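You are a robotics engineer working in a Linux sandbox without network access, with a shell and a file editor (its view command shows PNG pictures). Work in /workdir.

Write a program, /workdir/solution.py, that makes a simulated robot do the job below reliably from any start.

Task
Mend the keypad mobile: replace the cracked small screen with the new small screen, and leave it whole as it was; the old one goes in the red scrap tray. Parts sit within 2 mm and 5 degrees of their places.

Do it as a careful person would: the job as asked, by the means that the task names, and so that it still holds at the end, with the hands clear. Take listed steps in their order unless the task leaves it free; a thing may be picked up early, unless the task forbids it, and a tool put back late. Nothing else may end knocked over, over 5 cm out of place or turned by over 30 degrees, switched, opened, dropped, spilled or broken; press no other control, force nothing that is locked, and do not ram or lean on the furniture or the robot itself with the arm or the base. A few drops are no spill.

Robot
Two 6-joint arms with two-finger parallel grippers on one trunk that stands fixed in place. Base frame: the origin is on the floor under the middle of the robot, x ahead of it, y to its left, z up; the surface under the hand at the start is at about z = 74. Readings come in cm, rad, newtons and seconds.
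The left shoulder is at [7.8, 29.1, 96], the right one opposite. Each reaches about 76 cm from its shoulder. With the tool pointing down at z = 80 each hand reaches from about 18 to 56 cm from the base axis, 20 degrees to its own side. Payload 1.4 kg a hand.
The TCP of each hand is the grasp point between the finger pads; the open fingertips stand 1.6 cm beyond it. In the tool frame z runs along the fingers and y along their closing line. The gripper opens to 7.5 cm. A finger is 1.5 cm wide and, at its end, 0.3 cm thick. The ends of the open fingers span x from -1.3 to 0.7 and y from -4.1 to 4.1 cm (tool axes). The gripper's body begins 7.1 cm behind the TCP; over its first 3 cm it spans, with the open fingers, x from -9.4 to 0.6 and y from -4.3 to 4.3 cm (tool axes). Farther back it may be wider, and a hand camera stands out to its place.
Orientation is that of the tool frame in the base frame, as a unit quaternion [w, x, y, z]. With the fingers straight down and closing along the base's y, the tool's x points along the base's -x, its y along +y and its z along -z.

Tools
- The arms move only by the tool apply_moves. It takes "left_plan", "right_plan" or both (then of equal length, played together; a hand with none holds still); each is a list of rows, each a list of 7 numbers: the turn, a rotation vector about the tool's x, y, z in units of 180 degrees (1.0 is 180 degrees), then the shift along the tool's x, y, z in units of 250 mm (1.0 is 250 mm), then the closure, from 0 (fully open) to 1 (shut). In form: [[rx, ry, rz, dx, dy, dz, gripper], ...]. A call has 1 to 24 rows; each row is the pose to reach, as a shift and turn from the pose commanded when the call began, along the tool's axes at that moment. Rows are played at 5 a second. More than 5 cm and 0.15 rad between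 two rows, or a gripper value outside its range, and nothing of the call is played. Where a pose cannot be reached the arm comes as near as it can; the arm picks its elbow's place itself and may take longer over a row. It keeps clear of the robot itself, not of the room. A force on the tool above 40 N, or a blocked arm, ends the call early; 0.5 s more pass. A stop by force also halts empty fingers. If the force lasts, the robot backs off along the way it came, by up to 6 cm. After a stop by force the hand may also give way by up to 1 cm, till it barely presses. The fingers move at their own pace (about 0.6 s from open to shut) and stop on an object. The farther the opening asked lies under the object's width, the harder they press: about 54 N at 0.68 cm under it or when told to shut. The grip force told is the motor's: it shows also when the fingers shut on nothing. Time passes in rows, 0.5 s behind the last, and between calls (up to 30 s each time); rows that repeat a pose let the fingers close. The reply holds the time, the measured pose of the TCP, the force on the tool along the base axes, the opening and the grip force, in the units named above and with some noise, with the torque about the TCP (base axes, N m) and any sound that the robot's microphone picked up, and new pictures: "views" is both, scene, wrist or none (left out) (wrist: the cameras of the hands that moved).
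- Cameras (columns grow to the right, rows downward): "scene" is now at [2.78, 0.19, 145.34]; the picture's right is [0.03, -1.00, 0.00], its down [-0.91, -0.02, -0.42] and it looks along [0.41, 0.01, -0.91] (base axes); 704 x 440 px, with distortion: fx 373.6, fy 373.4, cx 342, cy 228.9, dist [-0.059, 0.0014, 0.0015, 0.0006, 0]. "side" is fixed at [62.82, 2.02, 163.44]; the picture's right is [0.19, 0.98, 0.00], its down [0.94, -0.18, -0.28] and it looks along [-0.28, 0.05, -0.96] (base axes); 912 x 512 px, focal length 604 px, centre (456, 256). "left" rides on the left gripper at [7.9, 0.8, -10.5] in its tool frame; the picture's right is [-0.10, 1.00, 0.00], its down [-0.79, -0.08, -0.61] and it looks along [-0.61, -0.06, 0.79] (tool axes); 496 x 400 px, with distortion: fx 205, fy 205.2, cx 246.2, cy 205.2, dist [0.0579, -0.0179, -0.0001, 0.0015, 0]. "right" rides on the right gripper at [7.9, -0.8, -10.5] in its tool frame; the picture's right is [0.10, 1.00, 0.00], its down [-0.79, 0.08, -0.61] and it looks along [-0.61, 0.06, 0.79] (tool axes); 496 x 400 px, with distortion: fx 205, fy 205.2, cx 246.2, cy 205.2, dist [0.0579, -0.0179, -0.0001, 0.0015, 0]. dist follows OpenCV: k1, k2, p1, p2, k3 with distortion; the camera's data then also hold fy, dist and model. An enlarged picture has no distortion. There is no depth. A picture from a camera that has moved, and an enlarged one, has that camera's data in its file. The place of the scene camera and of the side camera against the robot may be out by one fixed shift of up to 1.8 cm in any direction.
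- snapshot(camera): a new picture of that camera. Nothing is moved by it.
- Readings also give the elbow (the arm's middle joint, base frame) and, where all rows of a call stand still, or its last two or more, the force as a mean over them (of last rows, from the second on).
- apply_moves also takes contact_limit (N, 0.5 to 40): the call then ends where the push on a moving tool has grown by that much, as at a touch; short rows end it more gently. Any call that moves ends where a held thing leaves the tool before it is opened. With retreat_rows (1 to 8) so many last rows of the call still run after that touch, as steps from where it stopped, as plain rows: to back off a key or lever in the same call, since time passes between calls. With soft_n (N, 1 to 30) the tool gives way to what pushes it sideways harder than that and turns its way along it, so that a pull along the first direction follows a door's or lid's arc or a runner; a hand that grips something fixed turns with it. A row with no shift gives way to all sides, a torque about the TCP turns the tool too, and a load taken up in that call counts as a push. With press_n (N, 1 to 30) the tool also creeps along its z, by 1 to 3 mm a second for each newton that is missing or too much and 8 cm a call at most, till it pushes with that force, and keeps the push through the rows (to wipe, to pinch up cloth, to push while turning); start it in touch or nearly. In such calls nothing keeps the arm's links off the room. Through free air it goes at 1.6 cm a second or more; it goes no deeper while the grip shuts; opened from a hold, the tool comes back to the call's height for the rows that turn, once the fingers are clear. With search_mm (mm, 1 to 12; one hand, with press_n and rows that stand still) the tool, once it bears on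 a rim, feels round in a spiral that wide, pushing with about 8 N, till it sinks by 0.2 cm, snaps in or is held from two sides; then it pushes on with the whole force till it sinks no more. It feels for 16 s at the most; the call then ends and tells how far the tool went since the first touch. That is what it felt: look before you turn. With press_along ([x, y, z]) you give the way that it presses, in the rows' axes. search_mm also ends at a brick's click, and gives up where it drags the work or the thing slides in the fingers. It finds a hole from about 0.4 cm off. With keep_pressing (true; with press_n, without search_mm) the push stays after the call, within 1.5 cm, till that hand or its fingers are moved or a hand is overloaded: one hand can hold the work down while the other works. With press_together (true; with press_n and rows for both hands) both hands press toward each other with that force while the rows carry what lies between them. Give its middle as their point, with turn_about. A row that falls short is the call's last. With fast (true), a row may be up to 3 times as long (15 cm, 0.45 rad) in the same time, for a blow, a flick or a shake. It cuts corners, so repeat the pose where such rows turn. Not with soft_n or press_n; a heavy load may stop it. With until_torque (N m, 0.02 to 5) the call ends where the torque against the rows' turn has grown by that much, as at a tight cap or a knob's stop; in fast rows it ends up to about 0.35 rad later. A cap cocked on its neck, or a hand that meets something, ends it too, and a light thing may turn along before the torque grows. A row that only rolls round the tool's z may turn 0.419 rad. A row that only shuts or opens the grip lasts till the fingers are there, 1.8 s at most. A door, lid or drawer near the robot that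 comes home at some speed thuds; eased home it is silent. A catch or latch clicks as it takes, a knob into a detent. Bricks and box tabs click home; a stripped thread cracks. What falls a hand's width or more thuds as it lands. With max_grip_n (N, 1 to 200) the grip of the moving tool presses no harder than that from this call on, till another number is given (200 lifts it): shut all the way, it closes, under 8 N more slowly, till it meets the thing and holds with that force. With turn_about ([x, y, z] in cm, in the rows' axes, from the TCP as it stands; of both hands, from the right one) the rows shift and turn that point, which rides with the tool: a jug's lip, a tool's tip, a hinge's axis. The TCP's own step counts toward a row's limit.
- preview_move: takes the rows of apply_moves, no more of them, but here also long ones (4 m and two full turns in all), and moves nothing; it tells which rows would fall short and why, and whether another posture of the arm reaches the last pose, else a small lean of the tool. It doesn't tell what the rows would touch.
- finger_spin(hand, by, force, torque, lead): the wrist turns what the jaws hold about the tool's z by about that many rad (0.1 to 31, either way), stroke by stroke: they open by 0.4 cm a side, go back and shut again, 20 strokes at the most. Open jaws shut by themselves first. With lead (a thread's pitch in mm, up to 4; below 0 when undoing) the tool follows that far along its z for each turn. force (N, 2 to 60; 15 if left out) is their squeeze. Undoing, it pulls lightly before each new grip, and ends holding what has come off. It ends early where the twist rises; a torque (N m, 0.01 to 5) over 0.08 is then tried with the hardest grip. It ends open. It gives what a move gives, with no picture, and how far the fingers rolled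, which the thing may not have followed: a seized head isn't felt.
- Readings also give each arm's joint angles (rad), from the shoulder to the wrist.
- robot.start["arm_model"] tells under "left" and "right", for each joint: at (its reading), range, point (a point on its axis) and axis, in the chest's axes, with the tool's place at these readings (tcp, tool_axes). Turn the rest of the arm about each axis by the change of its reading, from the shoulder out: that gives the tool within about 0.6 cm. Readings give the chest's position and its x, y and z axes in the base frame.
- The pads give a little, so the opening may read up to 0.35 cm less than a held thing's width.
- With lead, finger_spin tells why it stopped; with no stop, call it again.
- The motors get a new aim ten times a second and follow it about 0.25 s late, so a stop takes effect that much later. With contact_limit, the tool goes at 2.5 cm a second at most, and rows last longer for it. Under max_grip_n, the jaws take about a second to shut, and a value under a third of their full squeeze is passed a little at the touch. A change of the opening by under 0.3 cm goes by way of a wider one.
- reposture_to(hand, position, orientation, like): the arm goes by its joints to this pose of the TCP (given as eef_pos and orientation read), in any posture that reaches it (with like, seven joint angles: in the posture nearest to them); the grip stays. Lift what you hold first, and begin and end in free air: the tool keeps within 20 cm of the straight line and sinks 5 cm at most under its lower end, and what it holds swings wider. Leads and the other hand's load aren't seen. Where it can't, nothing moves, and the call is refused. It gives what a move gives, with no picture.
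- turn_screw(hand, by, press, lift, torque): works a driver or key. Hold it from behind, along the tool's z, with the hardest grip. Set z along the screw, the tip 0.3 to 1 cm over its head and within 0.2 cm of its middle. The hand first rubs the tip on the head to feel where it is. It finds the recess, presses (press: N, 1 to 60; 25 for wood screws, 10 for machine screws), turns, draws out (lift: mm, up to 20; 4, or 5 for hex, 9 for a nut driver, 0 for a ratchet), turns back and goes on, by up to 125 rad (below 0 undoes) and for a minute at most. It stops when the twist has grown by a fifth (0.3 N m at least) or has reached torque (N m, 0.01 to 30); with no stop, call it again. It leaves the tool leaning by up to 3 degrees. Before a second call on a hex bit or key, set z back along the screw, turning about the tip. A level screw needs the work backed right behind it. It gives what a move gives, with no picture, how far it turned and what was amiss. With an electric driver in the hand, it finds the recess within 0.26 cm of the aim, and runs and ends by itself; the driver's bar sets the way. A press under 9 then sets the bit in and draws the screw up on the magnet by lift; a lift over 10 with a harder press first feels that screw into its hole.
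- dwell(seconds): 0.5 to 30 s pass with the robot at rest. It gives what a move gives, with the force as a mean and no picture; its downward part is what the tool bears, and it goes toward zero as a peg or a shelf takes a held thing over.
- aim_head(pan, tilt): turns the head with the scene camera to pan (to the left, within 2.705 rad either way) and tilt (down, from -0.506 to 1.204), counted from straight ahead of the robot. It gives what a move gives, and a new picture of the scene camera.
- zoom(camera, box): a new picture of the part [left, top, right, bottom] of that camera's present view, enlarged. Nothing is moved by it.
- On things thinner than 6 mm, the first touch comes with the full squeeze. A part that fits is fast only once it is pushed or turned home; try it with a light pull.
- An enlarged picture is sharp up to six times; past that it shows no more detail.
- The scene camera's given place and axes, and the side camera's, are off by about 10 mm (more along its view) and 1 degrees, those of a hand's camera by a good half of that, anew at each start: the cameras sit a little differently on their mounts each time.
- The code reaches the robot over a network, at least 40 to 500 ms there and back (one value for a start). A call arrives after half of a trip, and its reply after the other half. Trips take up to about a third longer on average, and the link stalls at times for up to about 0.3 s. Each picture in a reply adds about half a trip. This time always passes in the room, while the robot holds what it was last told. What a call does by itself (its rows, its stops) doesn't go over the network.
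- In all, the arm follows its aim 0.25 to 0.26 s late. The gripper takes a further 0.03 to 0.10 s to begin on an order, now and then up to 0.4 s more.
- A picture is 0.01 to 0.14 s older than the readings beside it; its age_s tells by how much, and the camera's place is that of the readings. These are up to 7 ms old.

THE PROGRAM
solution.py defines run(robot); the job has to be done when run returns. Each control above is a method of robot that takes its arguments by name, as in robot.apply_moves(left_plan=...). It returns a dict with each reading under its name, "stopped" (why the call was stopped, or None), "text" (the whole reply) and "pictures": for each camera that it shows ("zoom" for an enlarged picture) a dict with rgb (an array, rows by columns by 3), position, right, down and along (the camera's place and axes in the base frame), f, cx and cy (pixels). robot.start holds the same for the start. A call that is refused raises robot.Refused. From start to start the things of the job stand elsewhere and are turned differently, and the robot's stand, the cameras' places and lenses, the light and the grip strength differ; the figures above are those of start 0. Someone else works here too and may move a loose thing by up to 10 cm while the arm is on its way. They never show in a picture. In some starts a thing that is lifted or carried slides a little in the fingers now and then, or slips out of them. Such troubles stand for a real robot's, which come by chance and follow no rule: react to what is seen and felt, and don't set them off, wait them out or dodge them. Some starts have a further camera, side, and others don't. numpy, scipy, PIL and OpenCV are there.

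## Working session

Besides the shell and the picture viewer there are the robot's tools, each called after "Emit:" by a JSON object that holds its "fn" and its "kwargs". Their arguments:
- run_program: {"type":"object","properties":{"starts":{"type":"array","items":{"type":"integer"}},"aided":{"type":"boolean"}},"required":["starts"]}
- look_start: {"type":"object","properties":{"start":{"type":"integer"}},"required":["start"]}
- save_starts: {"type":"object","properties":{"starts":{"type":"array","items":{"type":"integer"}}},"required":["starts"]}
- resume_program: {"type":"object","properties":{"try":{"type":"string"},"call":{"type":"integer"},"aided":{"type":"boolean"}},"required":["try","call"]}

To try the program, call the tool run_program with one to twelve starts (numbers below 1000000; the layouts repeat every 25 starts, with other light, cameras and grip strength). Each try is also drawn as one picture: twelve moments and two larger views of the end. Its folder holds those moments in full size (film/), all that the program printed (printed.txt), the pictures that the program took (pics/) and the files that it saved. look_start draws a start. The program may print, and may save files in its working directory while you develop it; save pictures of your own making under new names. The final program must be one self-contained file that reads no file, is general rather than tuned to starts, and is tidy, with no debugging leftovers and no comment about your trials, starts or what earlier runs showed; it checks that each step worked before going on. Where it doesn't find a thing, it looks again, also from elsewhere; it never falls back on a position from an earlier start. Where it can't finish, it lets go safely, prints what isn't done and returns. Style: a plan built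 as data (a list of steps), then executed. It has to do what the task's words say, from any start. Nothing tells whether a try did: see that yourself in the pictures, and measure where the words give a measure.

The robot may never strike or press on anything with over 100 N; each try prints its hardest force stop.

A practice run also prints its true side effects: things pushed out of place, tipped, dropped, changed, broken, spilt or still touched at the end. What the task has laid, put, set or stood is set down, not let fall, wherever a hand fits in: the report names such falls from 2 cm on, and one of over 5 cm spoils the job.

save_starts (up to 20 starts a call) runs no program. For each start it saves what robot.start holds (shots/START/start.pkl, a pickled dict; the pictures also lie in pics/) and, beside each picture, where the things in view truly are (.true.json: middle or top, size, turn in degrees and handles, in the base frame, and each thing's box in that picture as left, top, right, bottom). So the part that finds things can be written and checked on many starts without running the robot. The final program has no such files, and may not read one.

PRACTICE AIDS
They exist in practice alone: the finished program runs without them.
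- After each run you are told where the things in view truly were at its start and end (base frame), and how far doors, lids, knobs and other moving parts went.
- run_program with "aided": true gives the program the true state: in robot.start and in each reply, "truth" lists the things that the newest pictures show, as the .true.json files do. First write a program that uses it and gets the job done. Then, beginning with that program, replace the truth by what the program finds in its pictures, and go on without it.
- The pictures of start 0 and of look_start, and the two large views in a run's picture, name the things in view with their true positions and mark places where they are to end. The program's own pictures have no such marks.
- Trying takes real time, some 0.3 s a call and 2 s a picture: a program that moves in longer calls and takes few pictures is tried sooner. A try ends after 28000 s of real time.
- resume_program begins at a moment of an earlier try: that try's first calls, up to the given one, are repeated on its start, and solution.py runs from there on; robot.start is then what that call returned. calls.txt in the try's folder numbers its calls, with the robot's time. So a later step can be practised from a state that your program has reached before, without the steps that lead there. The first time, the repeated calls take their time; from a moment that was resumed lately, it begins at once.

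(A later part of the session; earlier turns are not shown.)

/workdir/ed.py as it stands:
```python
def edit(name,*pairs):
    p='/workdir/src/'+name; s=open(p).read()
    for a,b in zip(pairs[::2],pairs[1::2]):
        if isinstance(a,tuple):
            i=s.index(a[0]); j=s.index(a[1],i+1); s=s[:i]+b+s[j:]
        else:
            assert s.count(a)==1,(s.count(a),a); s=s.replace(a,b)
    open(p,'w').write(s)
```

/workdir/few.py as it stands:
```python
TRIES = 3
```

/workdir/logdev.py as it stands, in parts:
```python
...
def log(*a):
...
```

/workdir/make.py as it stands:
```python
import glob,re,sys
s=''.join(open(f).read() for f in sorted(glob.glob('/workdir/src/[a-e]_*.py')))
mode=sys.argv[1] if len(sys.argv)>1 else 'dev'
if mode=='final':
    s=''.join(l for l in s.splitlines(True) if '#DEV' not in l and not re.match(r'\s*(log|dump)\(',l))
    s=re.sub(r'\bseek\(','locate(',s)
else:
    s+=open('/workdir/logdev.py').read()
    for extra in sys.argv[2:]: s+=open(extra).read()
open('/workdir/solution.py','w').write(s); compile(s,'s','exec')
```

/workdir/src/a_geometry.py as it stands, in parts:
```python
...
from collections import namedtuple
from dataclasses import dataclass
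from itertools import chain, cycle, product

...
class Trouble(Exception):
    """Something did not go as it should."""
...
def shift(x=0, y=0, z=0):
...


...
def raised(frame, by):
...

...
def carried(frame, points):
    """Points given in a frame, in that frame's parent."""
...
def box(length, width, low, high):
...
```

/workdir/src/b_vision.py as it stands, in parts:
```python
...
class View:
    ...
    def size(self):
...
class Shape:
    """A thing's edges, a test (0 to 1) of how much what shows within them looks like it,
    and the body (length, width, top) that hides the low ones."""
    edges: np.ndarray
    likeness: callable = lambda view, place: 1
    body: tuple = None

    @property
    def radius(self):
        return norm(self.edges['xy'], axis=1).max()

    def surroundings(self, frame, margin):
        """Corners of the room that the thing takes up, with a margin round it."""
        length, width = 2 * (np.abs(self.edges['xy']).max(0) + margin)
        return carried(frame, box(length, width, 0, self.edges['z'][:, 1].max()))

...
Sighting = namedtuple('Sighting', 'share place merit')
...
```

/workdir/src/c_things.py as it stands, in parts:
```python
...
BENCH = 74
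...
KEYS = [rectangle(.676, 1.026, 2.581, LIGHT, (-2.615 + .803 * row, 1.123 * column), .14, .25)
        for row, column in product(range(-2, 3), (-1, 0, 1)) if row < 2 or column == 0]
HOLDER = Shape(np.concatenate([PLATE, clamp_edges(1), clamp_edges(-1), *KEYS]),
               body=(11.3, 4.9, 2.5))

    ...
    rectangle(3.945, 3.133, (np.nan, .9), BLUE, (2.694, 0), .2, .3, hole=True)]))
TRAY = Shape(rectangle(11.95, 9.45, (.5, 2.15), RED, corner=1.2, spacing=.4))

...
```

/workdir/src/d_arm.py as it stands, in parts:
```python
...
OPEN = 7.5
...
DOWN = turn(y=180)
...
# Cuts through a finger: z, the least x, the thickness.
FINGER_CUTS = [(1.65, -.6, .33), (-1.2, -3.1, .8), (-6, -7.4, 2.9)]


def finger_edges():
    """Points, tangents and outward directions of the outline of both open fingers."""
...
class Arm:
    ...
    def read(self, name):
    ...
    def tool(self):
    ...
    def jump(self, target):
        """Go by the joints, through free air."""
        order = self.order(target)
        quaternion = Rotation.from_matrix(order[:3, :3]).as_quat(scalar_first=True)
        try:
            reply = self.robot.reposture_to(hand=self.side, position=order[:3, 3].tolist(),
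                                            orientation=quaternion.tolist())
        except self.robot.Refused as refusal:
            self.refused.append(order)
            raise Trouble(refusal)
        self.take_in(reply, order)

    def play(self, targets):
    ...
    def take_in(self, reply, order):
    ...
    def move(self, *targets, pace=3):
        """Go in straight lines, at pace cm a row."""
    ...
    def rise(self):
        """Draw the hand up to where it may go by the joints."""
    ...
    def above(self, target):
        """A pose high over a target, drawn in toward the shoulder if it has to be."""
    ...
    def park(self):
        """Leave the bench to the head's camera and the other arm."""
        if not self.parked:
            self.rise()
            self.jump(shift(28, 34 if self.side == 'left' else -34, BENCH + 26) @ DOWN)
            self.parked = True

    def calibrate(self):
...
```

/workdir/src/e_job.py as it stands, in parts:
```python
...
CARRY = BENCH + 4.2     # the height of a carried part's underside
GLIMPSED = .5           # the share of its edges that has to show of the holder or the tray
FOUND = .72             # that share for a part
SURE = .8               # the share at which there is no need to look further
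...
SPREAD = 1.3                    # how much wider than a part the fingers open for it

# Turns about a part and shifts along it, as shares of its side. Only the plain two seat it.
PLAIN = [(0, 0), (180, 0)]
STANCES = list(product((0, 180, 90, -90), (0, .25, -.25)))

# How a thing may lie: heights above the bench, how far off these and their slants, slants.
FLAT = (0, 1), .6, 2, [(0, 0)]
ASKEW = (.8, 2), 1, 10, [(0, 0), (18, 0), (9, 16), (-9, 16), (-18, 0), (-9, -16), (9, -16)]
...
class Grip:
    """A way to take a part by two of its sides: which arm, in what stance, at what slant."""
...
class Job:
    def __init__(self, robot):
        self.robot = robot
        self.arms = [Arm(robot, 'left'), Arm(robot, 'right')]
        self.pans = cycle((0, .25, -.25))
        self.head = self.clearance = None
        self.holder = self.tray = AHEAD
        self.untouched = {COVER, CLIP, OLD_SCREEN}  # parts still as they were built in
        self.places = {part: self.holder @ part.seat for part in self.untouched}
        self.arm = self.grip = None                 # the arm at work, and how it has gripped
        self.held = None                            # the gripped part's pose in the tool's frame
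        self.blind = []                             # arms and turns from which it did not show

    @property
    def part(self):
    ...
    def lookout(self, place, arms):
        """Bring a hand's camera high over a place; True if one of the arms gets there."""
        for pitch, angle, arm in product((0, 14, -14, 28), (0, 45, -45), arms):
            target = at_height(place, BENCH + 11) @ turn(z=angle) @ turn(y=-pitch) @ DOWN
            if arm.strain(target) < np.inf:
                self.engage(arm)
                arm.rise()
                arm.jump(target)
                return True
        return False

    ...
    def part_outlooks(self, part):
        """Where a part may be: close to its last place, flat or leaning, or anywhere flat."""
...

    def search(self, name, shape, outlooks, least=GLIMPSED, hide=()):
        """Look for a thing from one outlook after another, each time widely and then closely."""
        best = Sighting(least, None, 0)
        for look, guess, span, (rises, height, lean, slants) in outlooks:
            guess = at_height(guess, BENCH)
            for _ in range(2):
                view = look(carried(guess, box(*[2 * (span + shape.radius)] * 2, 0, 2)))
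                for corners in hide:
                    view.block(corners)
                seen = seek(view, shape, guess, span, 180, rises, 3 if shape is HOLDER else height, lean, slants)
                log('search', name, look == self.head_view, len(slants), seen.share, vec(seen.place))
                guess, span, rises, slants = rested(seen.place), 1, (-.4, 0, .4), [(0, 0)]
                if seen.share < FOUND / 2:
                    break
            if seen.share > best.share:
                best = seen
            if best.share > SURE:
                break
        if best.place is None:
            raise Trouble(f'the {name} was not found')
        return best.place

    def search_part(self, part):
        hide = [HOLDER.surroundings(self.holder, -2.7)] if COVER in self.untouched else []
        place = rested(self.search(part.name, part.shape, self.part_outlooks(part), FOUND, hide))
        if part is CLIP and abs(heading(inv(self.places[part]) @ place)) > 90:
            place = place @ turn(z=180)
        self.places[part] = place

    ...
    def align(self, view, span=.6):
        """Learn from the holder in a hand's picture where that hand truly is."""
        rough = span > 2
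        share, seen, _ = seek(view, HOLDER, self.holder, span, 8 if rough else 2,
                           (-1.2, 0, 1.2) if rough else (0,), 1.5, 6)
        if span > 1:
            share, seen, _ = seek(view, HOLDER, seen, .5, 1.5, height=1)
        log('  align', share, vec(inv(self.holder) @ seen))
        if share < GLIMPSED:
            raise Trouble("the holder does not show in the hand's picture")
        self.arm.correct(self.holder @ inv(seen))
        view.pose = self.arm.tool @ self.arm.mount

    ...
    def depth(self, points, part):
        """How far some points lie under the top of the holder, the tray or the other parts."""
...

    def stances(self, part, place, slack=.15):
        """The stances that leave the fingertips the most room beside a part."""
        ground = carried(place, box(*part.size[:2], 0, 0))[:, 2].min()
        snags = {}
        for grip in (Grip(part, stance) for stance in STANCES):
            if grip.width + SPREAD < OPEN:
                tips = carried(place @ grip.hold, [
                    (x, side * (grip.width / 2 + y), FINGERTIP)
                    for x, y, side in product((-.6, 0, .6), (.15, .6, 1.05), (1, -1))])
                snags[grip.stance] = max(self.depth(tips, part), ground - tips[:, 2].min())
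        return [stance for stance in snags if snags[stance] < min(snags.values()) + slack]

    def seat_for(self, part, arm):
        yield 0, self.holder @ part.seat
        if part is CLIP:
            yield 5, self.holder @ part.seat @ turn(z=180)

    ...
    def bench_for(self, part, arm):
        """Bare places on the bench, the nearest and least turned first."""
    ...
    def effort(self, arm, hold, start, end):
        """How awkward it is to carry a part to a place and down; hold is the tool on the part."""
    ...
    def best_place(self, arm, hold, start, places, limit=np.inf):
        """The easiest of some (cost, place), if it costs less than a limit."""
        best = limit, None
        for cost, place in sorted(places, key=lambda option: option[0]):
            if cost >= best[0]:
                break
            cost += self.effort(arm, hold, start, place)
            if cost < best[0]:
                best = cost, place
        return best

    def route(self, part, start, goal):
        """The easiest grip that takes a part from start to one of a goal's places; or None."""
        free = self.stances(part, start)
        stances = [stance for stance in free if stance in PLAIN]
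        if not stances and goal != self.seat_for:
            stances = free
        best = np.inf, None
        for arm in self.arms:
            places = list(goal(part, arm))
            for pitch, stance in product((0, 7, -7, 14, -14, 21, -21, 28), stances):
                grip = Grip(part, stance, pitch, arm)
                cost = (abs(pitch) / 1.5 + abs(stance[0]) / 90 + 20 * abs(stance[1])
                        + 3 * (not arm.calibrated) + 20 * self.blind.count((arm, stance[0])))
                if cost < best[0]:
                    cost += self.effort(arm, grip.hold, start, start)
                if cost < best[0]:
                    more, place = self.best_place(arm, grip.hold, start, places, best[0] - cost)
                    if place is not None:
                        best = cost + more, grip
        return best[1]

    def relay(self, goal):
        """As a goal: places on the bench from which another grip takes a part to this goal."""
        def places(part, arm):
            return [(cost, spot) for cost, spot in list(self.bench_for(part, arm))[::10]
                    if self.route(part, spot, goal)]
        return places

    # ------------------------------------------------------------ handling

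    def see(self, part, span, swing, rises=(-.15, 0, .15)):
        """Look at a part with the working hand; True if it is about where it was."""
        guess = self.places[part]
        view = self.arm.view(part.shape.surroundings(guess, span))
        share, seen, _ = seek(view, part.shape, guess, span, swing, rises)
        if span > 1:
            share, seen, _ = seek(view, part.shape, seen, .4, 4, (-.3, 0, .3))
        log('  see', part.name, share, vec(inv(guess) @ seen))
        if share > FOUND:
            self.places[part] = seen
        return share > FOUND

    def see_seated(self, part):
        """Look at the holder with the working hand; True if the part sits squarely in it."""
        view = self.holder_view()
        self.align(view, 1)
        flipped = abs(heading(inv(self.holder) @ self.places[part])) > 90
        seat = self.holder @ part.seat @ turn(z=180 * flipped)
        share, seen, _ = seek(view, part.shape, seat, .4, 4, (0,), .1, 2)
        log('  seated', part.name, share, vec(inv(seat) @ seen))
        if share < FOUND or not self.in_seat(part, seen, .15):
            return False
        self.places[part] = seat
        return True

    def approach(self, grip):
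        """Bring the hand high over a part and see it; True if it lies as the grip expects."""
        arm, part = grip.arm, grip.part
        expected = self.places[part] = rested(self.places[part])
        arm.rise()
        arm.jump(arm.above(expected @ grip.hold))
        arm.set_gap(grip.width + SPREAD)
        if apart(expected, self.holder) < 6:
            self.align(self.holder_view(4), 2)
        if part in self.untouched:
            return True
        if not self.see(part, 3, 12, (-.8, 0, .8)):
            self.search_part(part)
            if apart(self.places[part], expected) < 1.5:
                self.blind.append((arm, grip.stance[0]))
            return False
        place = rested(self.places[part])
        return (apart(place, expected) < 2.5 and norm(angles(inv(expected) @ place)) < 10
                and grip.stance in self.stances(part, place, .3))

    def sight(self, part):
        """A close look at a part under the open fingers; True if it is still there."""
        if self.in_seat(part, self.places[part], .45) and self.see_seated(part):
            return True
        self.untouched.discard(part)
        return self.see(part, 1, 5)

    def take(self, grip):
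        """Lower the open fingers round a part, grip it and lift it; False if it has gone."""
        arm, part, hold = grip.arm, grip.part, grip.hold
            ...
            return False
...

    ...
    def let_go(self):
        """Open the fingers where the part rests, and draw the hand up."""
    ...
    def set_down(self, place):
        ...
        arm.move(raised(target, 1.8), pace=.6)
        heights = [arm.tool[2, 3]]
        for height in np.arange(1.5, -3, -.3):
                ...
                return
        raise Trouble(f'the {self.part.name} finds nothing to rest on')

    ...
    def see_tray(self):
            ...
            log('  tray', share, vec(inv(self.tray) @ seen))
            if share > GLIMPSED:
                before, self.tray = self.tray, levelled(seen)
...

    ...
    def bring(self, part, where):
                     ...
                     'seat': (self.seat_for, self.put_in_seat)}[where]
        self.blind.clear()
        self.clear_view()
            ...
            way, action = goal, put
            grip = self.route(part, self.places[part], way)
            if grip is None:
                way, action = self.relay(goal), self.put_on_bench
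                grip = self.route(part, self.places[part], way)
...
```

```bash
cd /workdir && python3 - <<'EOF'
exec(open('/workdir/ed.py').read())
edit('b_vision.py',
'''    """A thing's edges, a test (0 to 1) of how much what shows within them looks like it,
    and the body (length, width, top) that hides the low ones."""
    edges: np.ndarray
    likeness: callable = lambda view, place: 1
    body: tuple = None
''', '''    edges: np.ndarray
    likeness: callable = lambda view, place: 1      # 0 to 1, for what shows within the edges
    enough: float = .72                             # the share of the edges that has to show
    body: tuple = None                              # length, width and top of what hides low edges
''')
edit('c_things.py', "*KEYS]),\n               body=", "*KEYS]),\n               enough=.5, body=",
"corner=1.2, spacing=.4))", "corner=1.2, spacing=.4), enough=.6)")
edit('d_arm.py',
'''        """Go by the joints, through free air."""''', '''        """Go by the joints, through free air; False if the robot finds no way there."""''',
'''        except self.robot.Refused as refusal:
            self.refused.append(order)
            raise Trouble(refusal)
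        self.take_in(reply, order)
''', '''        except self.robot.Refused:
            self.refused.append(order)
            return False
        self.take_in(reply, order)
        return True
''',
'''            self.jump(shift(28, 34 if self.side == 'left' else -34, BENCH + 26) @ DOWN)
            self.parked = True
''', '''            side = 1 if self.side == 'left' else -1
            self.parked = any(self.jump(shift(x, side * y, BENCH + 26) @ DOWN)
                              for x, y in ((28, 34), (34, 38), (30, 44)))
            if not self.parked:
                raise Trouble(f'the {self.side} arm finds no way aside')
''',
"FINGER_CUTS = [(1.65, -.6, .33), (-1.2, -3.1, .8), (-6, -7.4, 2.9)]\n", '''FINGER_CUTS = [(1.65, -.6, .33), (-1.2, -3.1, .8), (-6, -7.4, 2.9)]
# Points round the end of a finger: x, z.
FINGER_END = [(.6, .5), (.6, 1.69), (0, 1.69), (-.6, 1.69), (-1.3, .8), (-2, 0), (-2.7, -.8)]
''')
edit('e_job.py',
("GLIMPSED = ", "AHEAD = "), "",
("# Turns about a part", "# How a thing may lie"), '''# Turns about a part and shifts along it, as shares of its side. Only the plain two seat it.
PLAIN = [(0, 0), (180, 0)]
STANCES = list(product((0, 180, 90, -90), (0, .25, -.25)))
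PITCHES = 0, 7, -7, 14, -14, 21, -21, 28

''',
'''                arm.rise()
                arm.jump(target)
                return True
''', '''                arm.rise()
                if arm.jump(target):
                    return True
''',
"outlooks, least=GLIMPSED, hide=()):", "outlooks, hide=()):",
"Sighting(least, None, 0)", "Sighting(shape.enough, None, 0)",
"seen.share < FOUND / 2", "seen.share < shape.enough / 2",
"best.share > SURE", "best.share > shape.enough + .08",
"self.part_outlooks(part), FOUND, hide))", "self.part_outlooks(part), hide))",
"share < GLIMPSED", "share < HOLDER.enough", "share > GLIMPSED", "share > TRAY.enough",
'''        if share > FOUND:
            self.places[part] = seen
        return share > FOUND
''', '''        if share < part.shape.enough:
            return False
        self.places[part] = seen
        return True
''',
"if share < FOUND or not self.in_seat", "if share < part.shape.enough or not self.in_seat",
("    def stances(", "    def seat_for"), '''    def snag(self, grip, place):
        """How deep the fingers would have to reach into other things to grip a part at a place."""
        points = carried(place @ grip.hold, [
            (x, side * (grip.width / 2 + y), z)
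            for (x, z), y, side in product(FINGER_END, (.15, .6, 1.1), (1, -1))])
        ground = carried(place, box(*grip.part.size[:2], 0, 0))[:, 2].min()
        return max(self.depth(points, grip.part), ground - points[:, 2].min())

    def grips(self, part, place, plain):
        """Ways to grip a part at a place, as (cost, grip); if asked, only free and plain ones."""
        grips = [Grip(part, stance, pitch) for stance, pitch in product(STANCES, PITCHES)]
        grips = [grip for grip in grips if grip.width + SPREAD < OPEN]
        snags = np.array([self.snag(grip, place) for grip in grips])
        for grip, snag in zip(grips, snags - snags.min()):
            if not plain or grip.stance in PLAIN and snag < .25:
                cost = (100 * max(snag - .1, 0) + 20 * (grip.stance not in PLAIN)
                        + abs(grip.pitch) / 1.5 + abs(grip.stance[0]) / 90 + 8 * abs(grip.stance[1]))
                for arm in self.arms:
                    yield (cost + 3 * (not arm.calibrated)
                           + 30 * self.failed.count((arm, grip.stance[0])), replace(grip, arm=arm))

''',
("    def route(", "    # ------------------------------------------------------------ handling"), '''    def route(self, part, start, goal, plain=False):
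        """The easiest grip that takes a part from start to one of a goal's places; or None."""
        places = {arm: list(goal(part, arm)) for arm in self.arms}
        best = np.inf, None
        for cost, grip in sorted(self.grips(part, start, plain), key=lambda option: option[0]):
            if cost >= best[0]:
                break
            cost += self.effort(grip.arm, grip.hold, start, start)
            more, place = self.best_place(grip.arm, grip.hold, start, places[grip.arm], best[0] - cost)
            if place is not None:
                best = cost + more, grip
        return best[1]

    def relay(self, goal):
        """As a goal: places on the bench from which another grip takes a part to this goal."""
        def places(part, arm):
            return [(cost, spot) for cost, spot in list(self.bench_for(part, arm))[::10]
                    if self.route(part, spot, goal, plain=True)]
        return places

''',
"            if cost >= best[0]:\n                break\n            cost += self.effort(arm, hold, start, place)", "            if not cost < best[0]:\n                break\n            cost += self.effort(arm, hold, start, place)",
"grip = self.route(part, self.places[part], way)\n            if grip is None:\n                way", "grip = self.route(part, self.places[part], way, plain=where == 'seat')\n            if grip is None:\n                way",
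"        arm.jump(arm.above(expected @ grip.hold))\n", "        if not arm.jump(arm.above(expected @ grip.hold)):\n            return False\n",
"self.blind.append", "self.failed.append", "self.blind.clear()", "self.failed.clear()",
"        self.blind = []                             # arms and turns from which it did not show\n",
"        self.failed = []                            # arms and turns that did not get at the part\n",
"and grip.stance in self.stances(part, place, .3))", "and self.snag(grip, place) < self.snag(grip, expected) + .25)",
'''            self.untouched.discard(part)
            self.grip, self.held''', '''            if norm((arm.tool - arm.aim)[:3, 3]) > .5:
                self.failed.append((arm, grip.stance[0]))
                arm.move(self.places[part] @ raised(hold, 2.6), pace=.5)
                return False
            self.untouched.discard(part)
            self.grip, self.held''',
"grip it and lift it; False if it has gone.", "grip it and lift it; False if they can't get at it.",
("        heights = [arm.tool[2, 3]]", "        raise Trouble(f'the {self.part.name} finds"), '''        gaps = [(arm.tool - target)[2, 3]]
        for height in np.arange(1.5, -3, -.3):
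            arm.move(raised(target, height))
            gaps.append((arm.tool - target)[2, 3])
            if len(gaps) > 2 and gaps[-3] - gaps[-1] < .2 and gaps[-1] < .8 or gaps[-1] > height + 2.2:
                log('  touch', height, np.array(gaps), arm.read('force'))
                arm.move(raised(target, max(height + .4, gaps[-1] - .6)))
                self.let_go()
                return
''')
edit('a_geometry.py', 'import dataclass\n', 'import dataclass, replace\n')
EOF
grep -n "FOUND\|SURE\|GLIMP" src/*.py; grep -h "touch" runs/02[456]*/log.txt | sed 's/.*touch \([-0-9.]*\) .* \([-0-9.]*\) *\] \[.*/\1 \2/' | awk '{printf "%s/%s ", $1, $2}'; python3 make.py dev few.py
```

```text
-0.3/0.46 -0.9/-0.25 0.6/0.64 -0.9/0.09 -0.6/ -0.6/-0.33 -0.9/0.02 -0.9/-0.06 -0.9/-0.41 -0.6/0.11 -0.6/0.11 0.6/0.85 -0.9/-0.12 -0.9/-0.24 -0.9/-0.11 -0.9/-0.18 -1.2/-0.23 -0.6/0.24 -1.2/-0.12 -0.6/0.26 -0.0/0.84 -0.6/ -1.2/-0.33 -0.9/-0.03 -0.9/-0.16 -0.9/ -0.9/-0.15 -0.9/-0.13 -0.6/0.23 -0.6/0.03 -0.9/-0.21 -0.9/-0.15 -0.3/0.45 -0.9/0.01 0.9/2.05 -0.9/-0.07 -0.9/-0.14 -0.3/0.47 -0.9/-0.08 -0.6/0.15 
```

```bash
cd /workdir && python3 - <<'EOF'
exec(open('/workdir/ed.py').read())
edit('e_job.py',
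("            more, place = self.best_place(grip.arm", "        return best[1]\n\n    def relay"), '''            if cost < best[0]:
                more, place = self.best_place(grip.arm, grip.hold, start, places[grip.arm],
                                              best[0] - cost)
                if place is not None:
                    best = cost + more, grip
''',
"if not cost < best[0]:", "if cost >= best[0]:")
EOF
python3 make.py dev few.py
```

```text
(no output)
```

Emit:
{"fn": "run_program", "kwargs": {"starts": [400,401,402,403,404,405,406,407,408,409]}}

```text
start 400: the program ran to its end; ended at 782 s after 281 calls; force stops 0; side effects: none; picture: runs/027_start400/film.png
truly, at the start (base frame, cm): keypad middle [36.6, 7.6, 76.2], turned -45.0 degrees; new small screen middle [20.9, 10.1, 75.2], turned -41.0 degrees; front cover middle [38.4, 9.4, 76.0], turned -45.0 degrees; cracked small screen middle [40.2, 11.2, 76.0], turned -45.0 degrees; scrap top [47.6, 0.2, 74.4], turned -45.0 degrees; fingerprint sensor plate middle [23.0, 31.5, 75.0], turned -47.0 degrees; parts mat middle [26.7, 16.7, 74.5], turned -41.0 degrees; charging port board middle [19.3, 27.8, 75.2], turned -48.0 degrees; small main board middle [26.8, 35.3, 75.2], turned -43.0 degrees; earpiece middle [15.6, 24.1, 75.2], turned -42.0 degrees; parts mat middle [16.5, 30.6, 74.5], turned -45.0 degrees; red scrap tray middle [47.6, 0.2, 75.1], turned -45.0 degrees; compact battery middle [19.9, 39.9, 75.3], turned -47.0 degrees; leaflet middle [63.7, 30.4, 87.3], turned -41.0 degrees; leaflet middle [25.9, 64.1, 87.3], turned -45.0 degrees
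truly, at the end (base frame, cm): keypad middle [36.6, 7.6, 76.2], turned -45.0 degrees; new small screen middle [40.2, 11.3, 76.0], turned -44.0 degrees; screen clip middle [40.2, 11.2, 76.1], turned -44.0 degrees; front cover middle [38.4, 9.4, 76.0], turned -45.0 degrees; cracked small screen middle [46.8, 0.2, 74.6], turned -25.0 degrees; scrap top [47.7, 0.2, 74.4], turned -45.0 degrees; small main board middle [26.8, 35.3, 75.2], turned -43.0 degrees; fingerprint sensor plate middle [23.0, 31.5, 75.0], turned -47.0 degrees; charging port board middle [19.3, 27.8, 75.2], turned -48.0 degrees; compact battery middle [19.9, 39.9, 75.3], turned -47.0 degrees; parts mat middle [16.5, 30.6, 74.5], turned -45.0 degrees; earpiece middle [15.6, 24.1, 75.2], turned -42.0 degrees; parts mat middle [26.7, 16.7, 74.5], turned -41.0 degrees; leaflet middle [25.9, 64.1, 87.3], turned -45.0 degrees; leaflet middle [63.7, 30.4, 87.3], turned -41.0 degrees
Trouble: the screen clip does not sit right
Trouble: stopped in row 2 (left hand): the held thing left the tool; the commanded pose is now the measured one

start 401: the program ran to its end; ended at 437 s after 196 calls; force stops 0; side effects: none; picture: runs/027_start401/film.png
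truly, at the start (base frame, cm): keypad middle [47.2, 4.0, 76.2], turned -45.0 degrees; new small screen middle [31.4, 8.8, 75.2], turned -52.0 degrees; front cover middle [49.0, 5.9, 76.0], turned -45.0 degrees; cracked small screen middle [50.8, 7.7, 76.0], turned -45.0 degrees; scrap top [58.2, -3.3, 74.4], turned -45.0 degrees; charging port board middle [29.9, 24.2, 75.2], turned -48.0 degrees; earpiece middle [26.2, 20.6, 75.2], turned -42.0 degrees; fingerprint sensor plate middle [33.6, 27.9, 75.0], turned -47.0 degrees; parts mat middle [38.3, 14.2, 74.5], turned -52.0 degrees; parts mat middle [27.1, 27.1, 74.5], turned -45.0 degrees; vibration motor middle [22.7, 17.0, 75.2], turned -48.0 degrees; small main board middle [37.4, 31.7, 75.2], turned -43.0 degrees; twin camera middle [25.3, 31.2, 75.3], turned -49.0 degrees; loudspeaker middle [21.3, 27.2, 75.2], turned -42.0 degrees; compact battery middle [30.5, 36.4, 75.3], turned -47.0 degrees; slotted speaker mesh middle [17.3, 23.3, 75.1], turned -45.0 degrees
truly, at the end (base frame, cm): keypad middle [47.2, 4.0, 76.2], turned -45.0 degrees; new small screen middle [50.8, 7.7, 76.0], turned -45.0 degrees; screen clip middle [50.8, 7.7, 76.1], turned -45.0 degrees; front cover middle [49.0, 5.9, 76.0], turned -45.0 degrees; cracked small screen middle [56.5, -2.8, 74.6], turned -24.0 degrees; scrap top [57.6, -3.0, 74.4], turned -44.0 degrees; twin camera middle [25.3, 31.2, 75.3], turned -49.0 degrees; fingerprint sensor plate middle [33.6, 27.9, 75.0], turned -47.0 degrees; compact battery middle [30.5, 36.4, 75.3], turned -47.0 degrees; charging port board middle [29.9, 24.2, 75.2], turned -48.0 degrees; small main board middle [37.4, 31.7, 75.2], turned -43.0 degrees; parts mat middle [27.1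, 27.1, 74.5], turned -45.0 degrees; loudspeaker middle [21.3, 27.2, 75.2], turned -42.0 degrees; earpiece middle [26.2, 20.6, 75.2], turned -42.0 degrees; slotted speaker mesh middle [17.3, 23.3, 75.1], turned -45.0 degrees; vibration motor middle [22.7, 17.0, 75.2], turned -48.0 degrees

start 402: the program ran to its end; ended at 451 s after 199 calls; force stops 0; side effects: none; picture: runs/027_start402/film.png
truly, at the start (base frame, cm): keypad middle [40.1, 4.0, 76.2], turned -45.0 degrees; new small screen middle [22.8, 3.7, 75.2], turned -36.0 degrees; front cover middle [41.9, 5.9, 76.0], turned -45.0 degrees; cracked small screen middle [43.8, 7.7, 76.0], turned -45.0 degrees; scrap top [51.1, -3.3, 74.4], turned -45.0 degrees; fingerprint sensor plate middle [26.5, 27.9, 75.0], turned -47.0 degrees; charging port board middle [22.8, 24.3, 75.2], turned -48.0 degrees; small main board middle [30.3, 31.7, 75.2], turned -43.0 degrees; earpiece middle [19.2, 20.6, 75.2], turned -42.0 degrees; parts mat middle [28.1, 10.8, 74.5], turned -36.0 degrees; parts mat middle [20.0, 27.1, 74.5], turned -45.0 degrees; red scrap tray middle [51.1, -3.3, 75.1], turned -45.0 degrees; compact battery middle [23.4, 36.4, 75.3], turned -47.0 degrees; leaflet middle [63.6, 30.6, 87.3], turned -50.0 degrees; leaflet middle [29.5, 60.6, 87.3], turned -45.0 degrees
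truly, at the end (base frame, cm): keypad middle [40.1, 4.0, 76.2], turned -45.0 degrees; new small screen middle [43.8, 7.7, 76.0], turned -45.0 degrees; screen clip middle [43.8, 7.7, 76.1], turned -45.0 degrees; front cover middle [41.9, 5.9, 76.0], turned -45.0 degrees; cracked small screen middle [49.7, -2.9, 74.6], turned -24.0 degrees; scrap top [50.9, -3.2, 74.4], turned -44.0 degrees; small main board middle [30.3, 31.7, 75.2], turned -43.0 degrees; fingerprint sensor plate middle [26.5, 27.9, 75.0], turned -47.0 degrees; compact battery middle [23.4, 36.4, 75.3], turned -47.0 degrees; charging port board middle [22.8, 24.3, 75.2], turned -48.0 degrees; twin camera middle [18.2, 31.2, 75.3], turned -49.0 degrees; parts mat middle [20.0, 27.1, 74.5], turned -45.0 degrees; earpiece middle [19.2, 20.6, 75.2], turned -42.0 degrees; leaflet middle [29.5, 60.6, 87.3], turned -45.0 degrees; parts mat middle [28.1, 10.8, 74.5], turned -36.0 degrees; leaflet middle [63.6, 30.6, 87.3], turned -50.0 degrees

start 403: the program ran to its end; ended at 441 s after 194 calls; force stops 0; side effects: none; picture: runs/027_start403/film.png
truly, at the start (base frame, cm): keypad middle [43.6, 0.5, 76.2], turned -45.0 degrees; new small screen middle [29.5, 3.9, 75.2], turned -44.0 degrees; front cover middle [45.5, 2.3, 76.0], turned -45.0 degrees; cracked small screen middle [47.3, 4.2, 76.0], turned -45.0 degrees; scrap top [54.7, -6.9, 74.4], turned -45.0 degrees; fingerprint sensor plate middle [30.1, 24.4, 75.0], turned -47.0 degrees; charging port board middle [26.4, 20.7, 75.2], turned -48.0 degrees; parts mat middle [35.6, 10.2, 74.5], turned -44.0 degrees; small main board middle [33.9, 28.2, 75.2], turned -43.0 degrees; earpiece middle [22.7, 17.0,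 75.2], turned -42.0 degrees; parts mat middle [23.6, 23.5, 74.5], turned -45.0 degrees; vibration motor middle [19.2, 13.5, 75.2], turned -48.0 degrees; twin camera middle [21.7, 27.6, 75.3], turned -49.0 degrees; compact battery middle [26.9, 32.9, 75.3], turned -47.0 degrees; loudspeaker middle [17.8, 23.7, 75.2], turned -42.0 degrees; leaflet middle [68.0, 12.3, 87.3], turned -44.0 degrees
truly, at the end (base frame, cm): keypad middle [43.6, 0.5, 76.2], turned -45.0 degrees; new small screen middle [47.3, 4.1, 76.0], turned -45.0 degrees; screen clip middle [47.3, 4.2, 76.1], turned -45.0 degrees; front cover middle [45.5, 2.3, 76.0], turned -45.0 degrees; cracked small screen middle [53.5, -6.1, 74.6], turned -45.0 degrees; scrap top [54.6, -6.8, 74.4], turned -45.0 degrees; compact battery middle [26.9, 32.9, 75.3], turned -47.0 degrees; twin camera middle [21.7, 27.6, 75.3], turned -49.0 degrees; small main board middle [33.9, 28.2, 75.2], turned -43.0 degrees; fingerprint sensor plate middle [30.1, 24.4, 75.0], turned -47.0 degrees; parts mat middle [23.6, 23.5, 74.5], turned -45.0 degrees; loudspeaker middle [17.8, 23.7, 75.2], turned -42.0 degrees; charging port board middle [26.4, 20.7, 75.2], turned -48.0 degrees; leaflet middle [33.0, 57.0, 87.3], turned -45.0 degrees; earpiece middle [22.7, 17.0, 75.2], turned -42.0 degrees; vibration motor middle [19.2, 13.5, 75.2], turned -48.0 degrees

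start 404: the program ran to its end; ended at 483 s after 205 calls; force stops 0; side effects: none; picture: runs/027_start404/film.png
truly, at the start (base frame, cm): keypad middle [43.6, 0.5, 76.2], turned -45.0 degrees; new small screen middle [31.8, 7.0, 75.2], turned -41.0 degrees; front cover middle [45.5, 2.3, 76.0], turned -45.0 degrees; cracked small screen middle [47.3, 4.2, 76.0], turned -45.0 degrees; scrap top [54.7, -6.9, 74.4], turned -45.0 degrees; earpiece middle [22.7, 17.0, 75.2], turned -42.0 degrees; charging port board middle [26.4, 20.7, 75.2], turned -48.0 degrees; parts mat middle [37.6, 13.6, 74.5], turned -41.0 degrees; vibration motor middle [19.2, 13.5, 75.2], turned -48.0 degrees; fingerprint sensor plate middle [30.1, 24.4, 75.0], turned -47.0 degrees; parts mat middle [23.6, 23.5, 74.5], turned -45.0 degrees; small main board middle [33.9, 28.2, 75.2], turned -43.0 degrees; loudspeaker middle [17.8, 23.7, 75.2], turned -42.0 degrees; twin camera middle [21.7, 27.6, 75.3], turned -49.0 degrees; compact battery middle [26.9, 32.9, 75.3], turned -47.0 degrees; red scrap tray middle [54.7, -6.9, 75.1], turned -45.0 degrees
truly, at the end (base frame, cm): keypad middle [43.6, 0.5, 76.2], turned -45.0 degrees; new small screen middle [47.3, 4.2, 76.0], turned -45.0 degrees; screen clip middle [47.3, 4.2, 76.1], turned -45.0 degrees; front cover middle [45.5, 2.3, 76.0], turned -45.0 degrees; cracked small screen middle [53.0, -6.2, 74.6], turned -25.0 degrees; scrap top [54.0, -6.3, 74.4], turned -44.0 degrees; compact battery middle [26.9, 32.9, 75.3], turned -47.0 degrees; twin camera middle [21.7, 27.6, 75.3], turned -49.0 degrees; small main board middle [33.9, 28.2, 75.2], turned -43.0 degrees; fingerprint sensor plate middle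 [30.1, 24.4, 75.0], turned -47.0 degrees; parts mat middle [23.6, 23.5, 74.5], turned -45.0 degrees; leaflet middle [33.0, 57.0, 87.3], turned -45.0 degrees; loudspeaker middle [17.8, 23.7, 75.2], turned -42.0 degrees; charging port board middle [26.4, 20.7, 75.2], turned -48.0 degrees; earpiece middle [22.7, 17.0, 75.2], turned -42.0 degrees; vibration motor middle [19.2, 13.5, 75.2], turned -48.0 degrees

start 405: the program ran to its end; ended at 552 s after 259 calls; force stops 0; side effects: none; picture: runs/027_start405/film.png
truly, at the start (base frame, cm): keypad middle [47.2, 4.0, 76.2], turned -45.0 degrees; new small screen middle [33.1, 8.6, 75.2], turned -39.0 degrees; front cover middle [49.0, 5.9, 76.0], turned -45.0 degrees; cracked small screen middle [50.8, 7.7, 76.0], turned -45.0 degrees; scrap top [58.2, -3.3, 74.4], turned -45.0 degrees; vibration motor middle [22.7, 17.0, 75.2], turned -48.0 degrees; earpiece middle [26.2, 20.6, 75.2], turned -42.0 degrees; parts mat middle [38.6, 15.5, 74.5], turned -39.0 degrees; charging port board middle [29.9, 24.2, 75.2], turned -48.0 degrees; fingerprint sensor plate middle [33.6, 27.9, 75.0], turned -47.0 degrees; parts mat middle [27.1, 27.1, 74.5], turned -45.0 degrees; slotted speaker mesh middle [17.3, 23.3, 75.1], turned -45.0 degrees; loudspeaker middle [21.3, 27.2, 75.2], turned -42.0 degrees; twin camera middle [25.3, 31.2, 75.3], turned -49.0 degrees; small main board middle [37.4, 31.7, 75.2], turned -43.0 degrees; compact battery middle [30.5, 36.4, 75.3], turned -47.0 degrees
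truly, at the end (base frame, cm): keypad middle [47.2, 4.0, 76.2], turned -45.0 degrees; new small screen middle [50.8, 7.7, 76.0], turned -45.0 degrees; screen clip middle [50.8, 7.7, 76.1], turned -45.0 degrees; front cover middle [49.0, 5.9, 76.0], turned -45.0 degrees; cracked small screen middle [56.0, -2.5, 74.6], turned -47.0 degrees; scrap top [57.6, -2.9, 74.4], turned -47.0 degrees; compact battery middle [30.5, 36.4, 75.3], turned -47.0 degrees; twin camera middle [25.3, 31.2, 75.3], turned -49.0 degrees; fingerprint sensor plate middle [33.6, 27.9, 75.0], turned -47.0 degrees; small main board middle [37.4, 31.7, 75.2], turned -43.0 degrees; parts mat middle [27.1, 27.1, 74.5], turned -45.0 degrees; loudspeaker middle [21.3, 27.2, 75.2], turned -42.0 degrees; charging port board middle [29.9, 24.2, 75.2], turned -48.0 degrees; earpiece middle [26.2, 20.6, 75.2], turned -42.0 degrees; slotted speaker mesh middle [17.3, 23.3, 75.1], turned -45.0 degrees; vibration motor middle [22.7, 17.0, 75.2], turned -48.0 degrees
Trouble: stopped in row 5 (left hand): the held thing left the tool; the commanded pose is now the measured one
Trouble: the cracked screen is not in the tray

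start 406: the program ran to its end; ended at 470 s after 211 calls; force stops 0; side effects: none; picture: runs/027_start406/film.png
truly, at the start (base frame, cm): keypad middle [47.2, 4.0, 76.2], turned -45.0 degrees; new small screen middle [33.3, 9.2, 75.2], turned -40.0 degrees; front cover middle [49.0, 5.9, 76.0], turned -45.0 degrees; cracked small screen middle [50.8, 7.7, 76.0], turned -45.0 degrees; scrap top [58.2, -3.3, 74.4], turned -45.0 degrees; charging port board middle [29.9, 24.2, 75.2], turned -48.0 degrees; fingerprint sensor plate middle [33.6, 27.9, 75.0], turned -47.0 degrees; parts mat middle [39.0, 15.9, 74.5], turned -40.0 degrees; small main board middle [37.4, 31.7, 75.2], turned -43.0 degrees; earpiece middle [26.2, 20.6, 75.2], turned -42.0 degrees; parts mat middle [27.1, 27.1, 74.5], turned -45.0 degrees; vibration motor middle [22.7, 17.0, 75.2], turned -48.0 degrees; twin camera middle [25.3, 31.2, 75.3], turned -49.0 degrees; compact battery middle [30.5, 36.4, 75.3], turned -47.0 degrees; loudspeaker middle [21.3, 27.2, 75.2], turned -42.0 degrees; slotted speaker mesh middle [17.3, 23.3, 75.1], turned -45.0 degrees
truly, at the end (base frame, cm): keypad middle [47.2, 4.0, 76.2], turned -45.0 degrees; new small screen middle [50.9, 7.7, 76.0], turned -45.0 degrees; screen clip middle [50.8, 7.7, 76.1], turned -46.0 degrees; front cover middle [49.0, 5.9, 76.0], turned -45.0 degrees; cracked small screen middle [56.5, -2.8, 74.6], turned -25.0 degrees; scrap top [58.1, -3.3, 74.4], turned -45.0 degrees; compact battery middle [30.5, 36.4, 75.3], turned -47.0 degrees; twin camera middle [25.3, 31.2, 75.3], turned -49.0 degrees; fingerprint sensor plate middle [33.6, 27.9, 75.0], turned -47.0 degrees; small main board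 middle [37.4, 31.7, 75.2], turned -43.0 degrees; parts mat middle [27.1, 27.1, 74.5], turned -45.0 degrees; loudspeaker middle [21.3, 27.2, 75.2], turned -42.0 degrees; charging port board middle [29.9, 24.2, 75.2], turned -48.0 degrees; earpiece middle [26.2, 20.6, 75.2], turned -42.0 degrees; slotted speaker mesh middle [17.3, 23.3, 75.1], turned -45.0 degrees; leaflet middle [36.5, 60.6, 87.3], turned -45.0 degrees

start 407: the program ran to its end; ended at 644 s after 282 calls; force stops 0; side effects: none; picture: runs/027_start407/film.png
truly, at the start (base frame, cm): keypad middle [46.2, -5.5, 76.2], turned -90.0 degrees; new small screen middle [34.0, 7.3, 75.2], turned -85.0 degrees; front cover middle [48.8, -5.5, 76.0], turned -90.0 degrees; cracked small screen middle [51.4, -5.5, 76.0], turned -90.0 degrees; scrap top [48.8, -18.5, 74.4], turned -90.0 degrees; red scrap tray middle [48.8, -18.5, 75.1], turned -90.0 degrees; parts mat middle [42.7, 8.1, 74.5], turned -85.0 degrees; vibration motor middle [38.1, 21.0, 75.2], turned -93.0 degrees; earpiece middle [43.1, 21.0, 75.2], turned -87.0 degrees; slotted speaker mesh middle [38.7, 29.2, 75.1], turned -90.0 degrees; charging port board middle [48.3, 21.0, 75.2], turned -93.0 degrees; loudspeaker middle [44.3, 29.2, 75.2], turned -87.0 degrees; parts mat middle [48.3, 25.0, 74.5], turned -90.0 degrees; fingerprint sensor plate middle [53.5, 21.0, 75.0], turned -92.0 degrees; twin camera middle [49.9, 29.2, 75.3], turned -94.0 degrees; leaflet middle [74.8, -15.4, 87.3], turned -96.0 degrees
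truly, at the end (base frame, cm): keypad middle [46.2, -5.5, 76.2], turned -90.0 degrees; new small screen middle [51.4, -5.5, 76.0], turned -90.0 degrees; screen clip middle [51.4, -5.5, 76.1], turned -90.0 degrees; front cover middle [48.8, -5.5, 76.0], turned -90.0 degrees; cracked small screen middle [47.2, -19.2, 74.6], turned -90.0 degrees; scrap top [48.8, -18.5, 74.4], turned -90.0 degrees; slotted speaker mesh middle [38.7, 29.2, 75.1], turned -90.0 degrees; vibration motor middle [38.1, 21.0, 75.2], turned -93.0 degrees; loudspeaker middle [44.3, 29.2, 75.2], turned -87.0 degrees; earpiece middle [43.1, 21.0, 75.2], turned -87.0 degrees; twin camera middle [49.9, 29.2, 75.3], turned -94.0 degrees; parts mat middle [48.3, 25.0, 74.5], turned -90.0 degrees; charging port board middle [48.3, 21.0, 75.2], turned -93.0 degrees; red scrap tray middle [48.8, -18.5, 75.1], turned -90.0 degrees; fingerprint sensor plate middle [53.5, 21.0, 75.0], turned -92.0 degrees; compact battery middle [57.3, 29.2, 75.3], turned -92.0 degrees
Trouble: the screen clip does not go home

start 408: the program ran to its end; ended at 419 s after 198 calls; force stops 0; side effects: none; picture: runs/027_start408/film.png
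truly, at the start (base frame, cm): keypad middle [41.2, -0.5, 76.2], turned -90.0 degrees; new small screen middle [33.3, 14.7, 75.2], turned -97.0 degrees; front cover middle [43.8, -0.5, 76.0], turned -90.0 degrees; cracked small screen middle [46.4, -0.5, 76.0], turned -90.0 degrees; scrap top [43.8, -13.5, 74.4], turned -90.0 degrees; parts mat middle [42.0, 13.7, 74.5], turned -97.0 degrees; vibration motor middle [33.1, 26.0, 75.2], turned -93.0 degrees; earpiece middle [38.1, 26.0, 75.2], turned -87.0 degrees; charging port board middle [43.3, 26.0, 75.2], turned -93.0 degrees; red scrap tray middle [43.8, -13.5, 75.1], turned -90.0 degrees; slotted speaker mesh middle [33.7, 34.2, 75.1], turned -90.0 degrees; fingerprint sensor plate middle [48.5, 26.0, 75.0], turned -92.0 degrees; parts mat middle [43.3, 30.0, 74.5], turned -90.0 degrees; loudspeaker middle [39.3, 34.2, 75.2], turned -87.0 degrees; twin camera middle [44.9, 34.2, 75.3], turned -94.0 degrees; small main board middle [53.9, 26.0, 75.2], turned -88.0 degrees
truly, at the end (base frame, cm): keypad middle [41.2, -0.5, 76.2], turned -90.0 degrees; new small screen middle [46.4, -0.5, 76.0], turned -90.0 degrees; screen clip middle [46.4, -0.5, 76.1], turned -90.0 degrees; front cover middle [43.8, -0.5, 76.0], turned -90.0 degrees; cracked small screen middle [42.2, -14.4, 74.6], turned -90.0 degrees; scrap top [43.8, -13.5, 74.4], turned -90.0 degrees; slotted speaker mesh middle [33.7, 34.2, 75.1], turned -90.0 degrees; vibration motor middle [33.1, 26.0, 75.2], turned -93.0 degrees; loudspeaker middle [39.3, 34.2, 75.2], turned -87.0 degrees; earpiece middle [38.1, 26.0, 75.2], turned -87.0 degrees; twin camera middle [44.9, 34.2, 75.3], turned -94.0 degrees; charging port board middle [43.3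, 26.0, 75.2], turned -93.0 degrees; parts mat middle [43.3, 30.0, 74.5], turned -90.0 degrees; fingerprint sensor plate middle [48.5, 26.0, 75.0], turned -92.0 degrees; compact battery middle [52.3, 34.2, 75.3], turned -92.0 degrees; parts mat middle [42.0, 13.7, 74.5], turned -97.0 degrees

start 409: the program ran to its end; ended at 472 s after 223 calls; force stops 0; side effects: none; picture: runs/027_start409/film.png
truly, at the start (base frame, cm): keypad middle [43.6, 0.5, 76.2], turned -45.0 degrees; new small screen middle [27.8, 1.1, 75.2], turned -39.0 degrees; front cover middle [45.5, 2.3, 76.0], turned -45.0 degrees; cracked small screen middle [47.3, 4.2, 76.0], turned -45.0 degrees; scrap top [54.7, -6.9, 74.4], turned -45.0 degrees; parts mat middle [33.4, 7.9, 74.5], turned -39.0 degrees; charging port board middle [26.4, 20.7, 75.2], turned -48.0 degrees; earpiece middle [22.7, 17.0, 75.2], turned -42.0 degrees; vibration motor middle [19.2, 13.5, 75.2], turned -48.0 degrees; fingerprint sensor plate middle [30.1, 24.4, 75.0], turned -47.0 degrees; parts mat middle [23.6, 23.5, 74.5], turned -45.0 degrees; small main board middle [33.9, 28.2, 75.2], turned -43.0 degrees; loudspeaker middle [17.8, 23.7, 75.2], turned -42.0 degrees; twin camera middle [21.7, 27.6, 75.3], turned -49.0 degrees; compact battery middle [26.9, 32.9, 75.3], turned -47.0 degrees; red scrap tray middle [54.7, -6.9, 75.1], turned -45.0 degrees
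truly, at the end (base frame, cm): keypad middle [43.6, 0.5, 76.2], turned -45.0 degrees; new small screen middle [47.3, 4.1, 76.0], turned -45.0 degrees; screen clip middle [47.3, 4.2, 76.1], turned -45.0 degrees; front cover middle [45.5, 2.3, 76.0], turned -45.0 degrees; cracked small screen middle [53.1, -7.6, 74.6], turned -45.0 degrees; scrap top [54.7, -6.9, 74.4], turned -45.0 degrees; compact battery middle [26.9, 32.9, 75.3], turned -47.0 degrees; twin camera middle [21.7, 27.6, 75.3], turned -49.0 degrees; small main board middle [33.9, 28.2, 75.2], turned -43.0 degrees; fingerprint sensor plate middle [30.1, 24.4, 75.0], turned -47.0 degrees; leaflet middle [33.0, 57.0, 87.3], turned -45.0 degrees; parts mat middle [23.6, 23.5, 74.5], turned -45.0 degrees; charging port board middle [26.4, 20.7, 75.2], turned -48.0 degrees; loudspeaker middle [17.8, 23.7, 75.2], turned -42.0 degrees; earpiece middle [22.7, 17.0, 75.2], turned -42.0 degrees; vibration motor middle [19.2, 13.5, 75.2], turned -48.0 degrees
```

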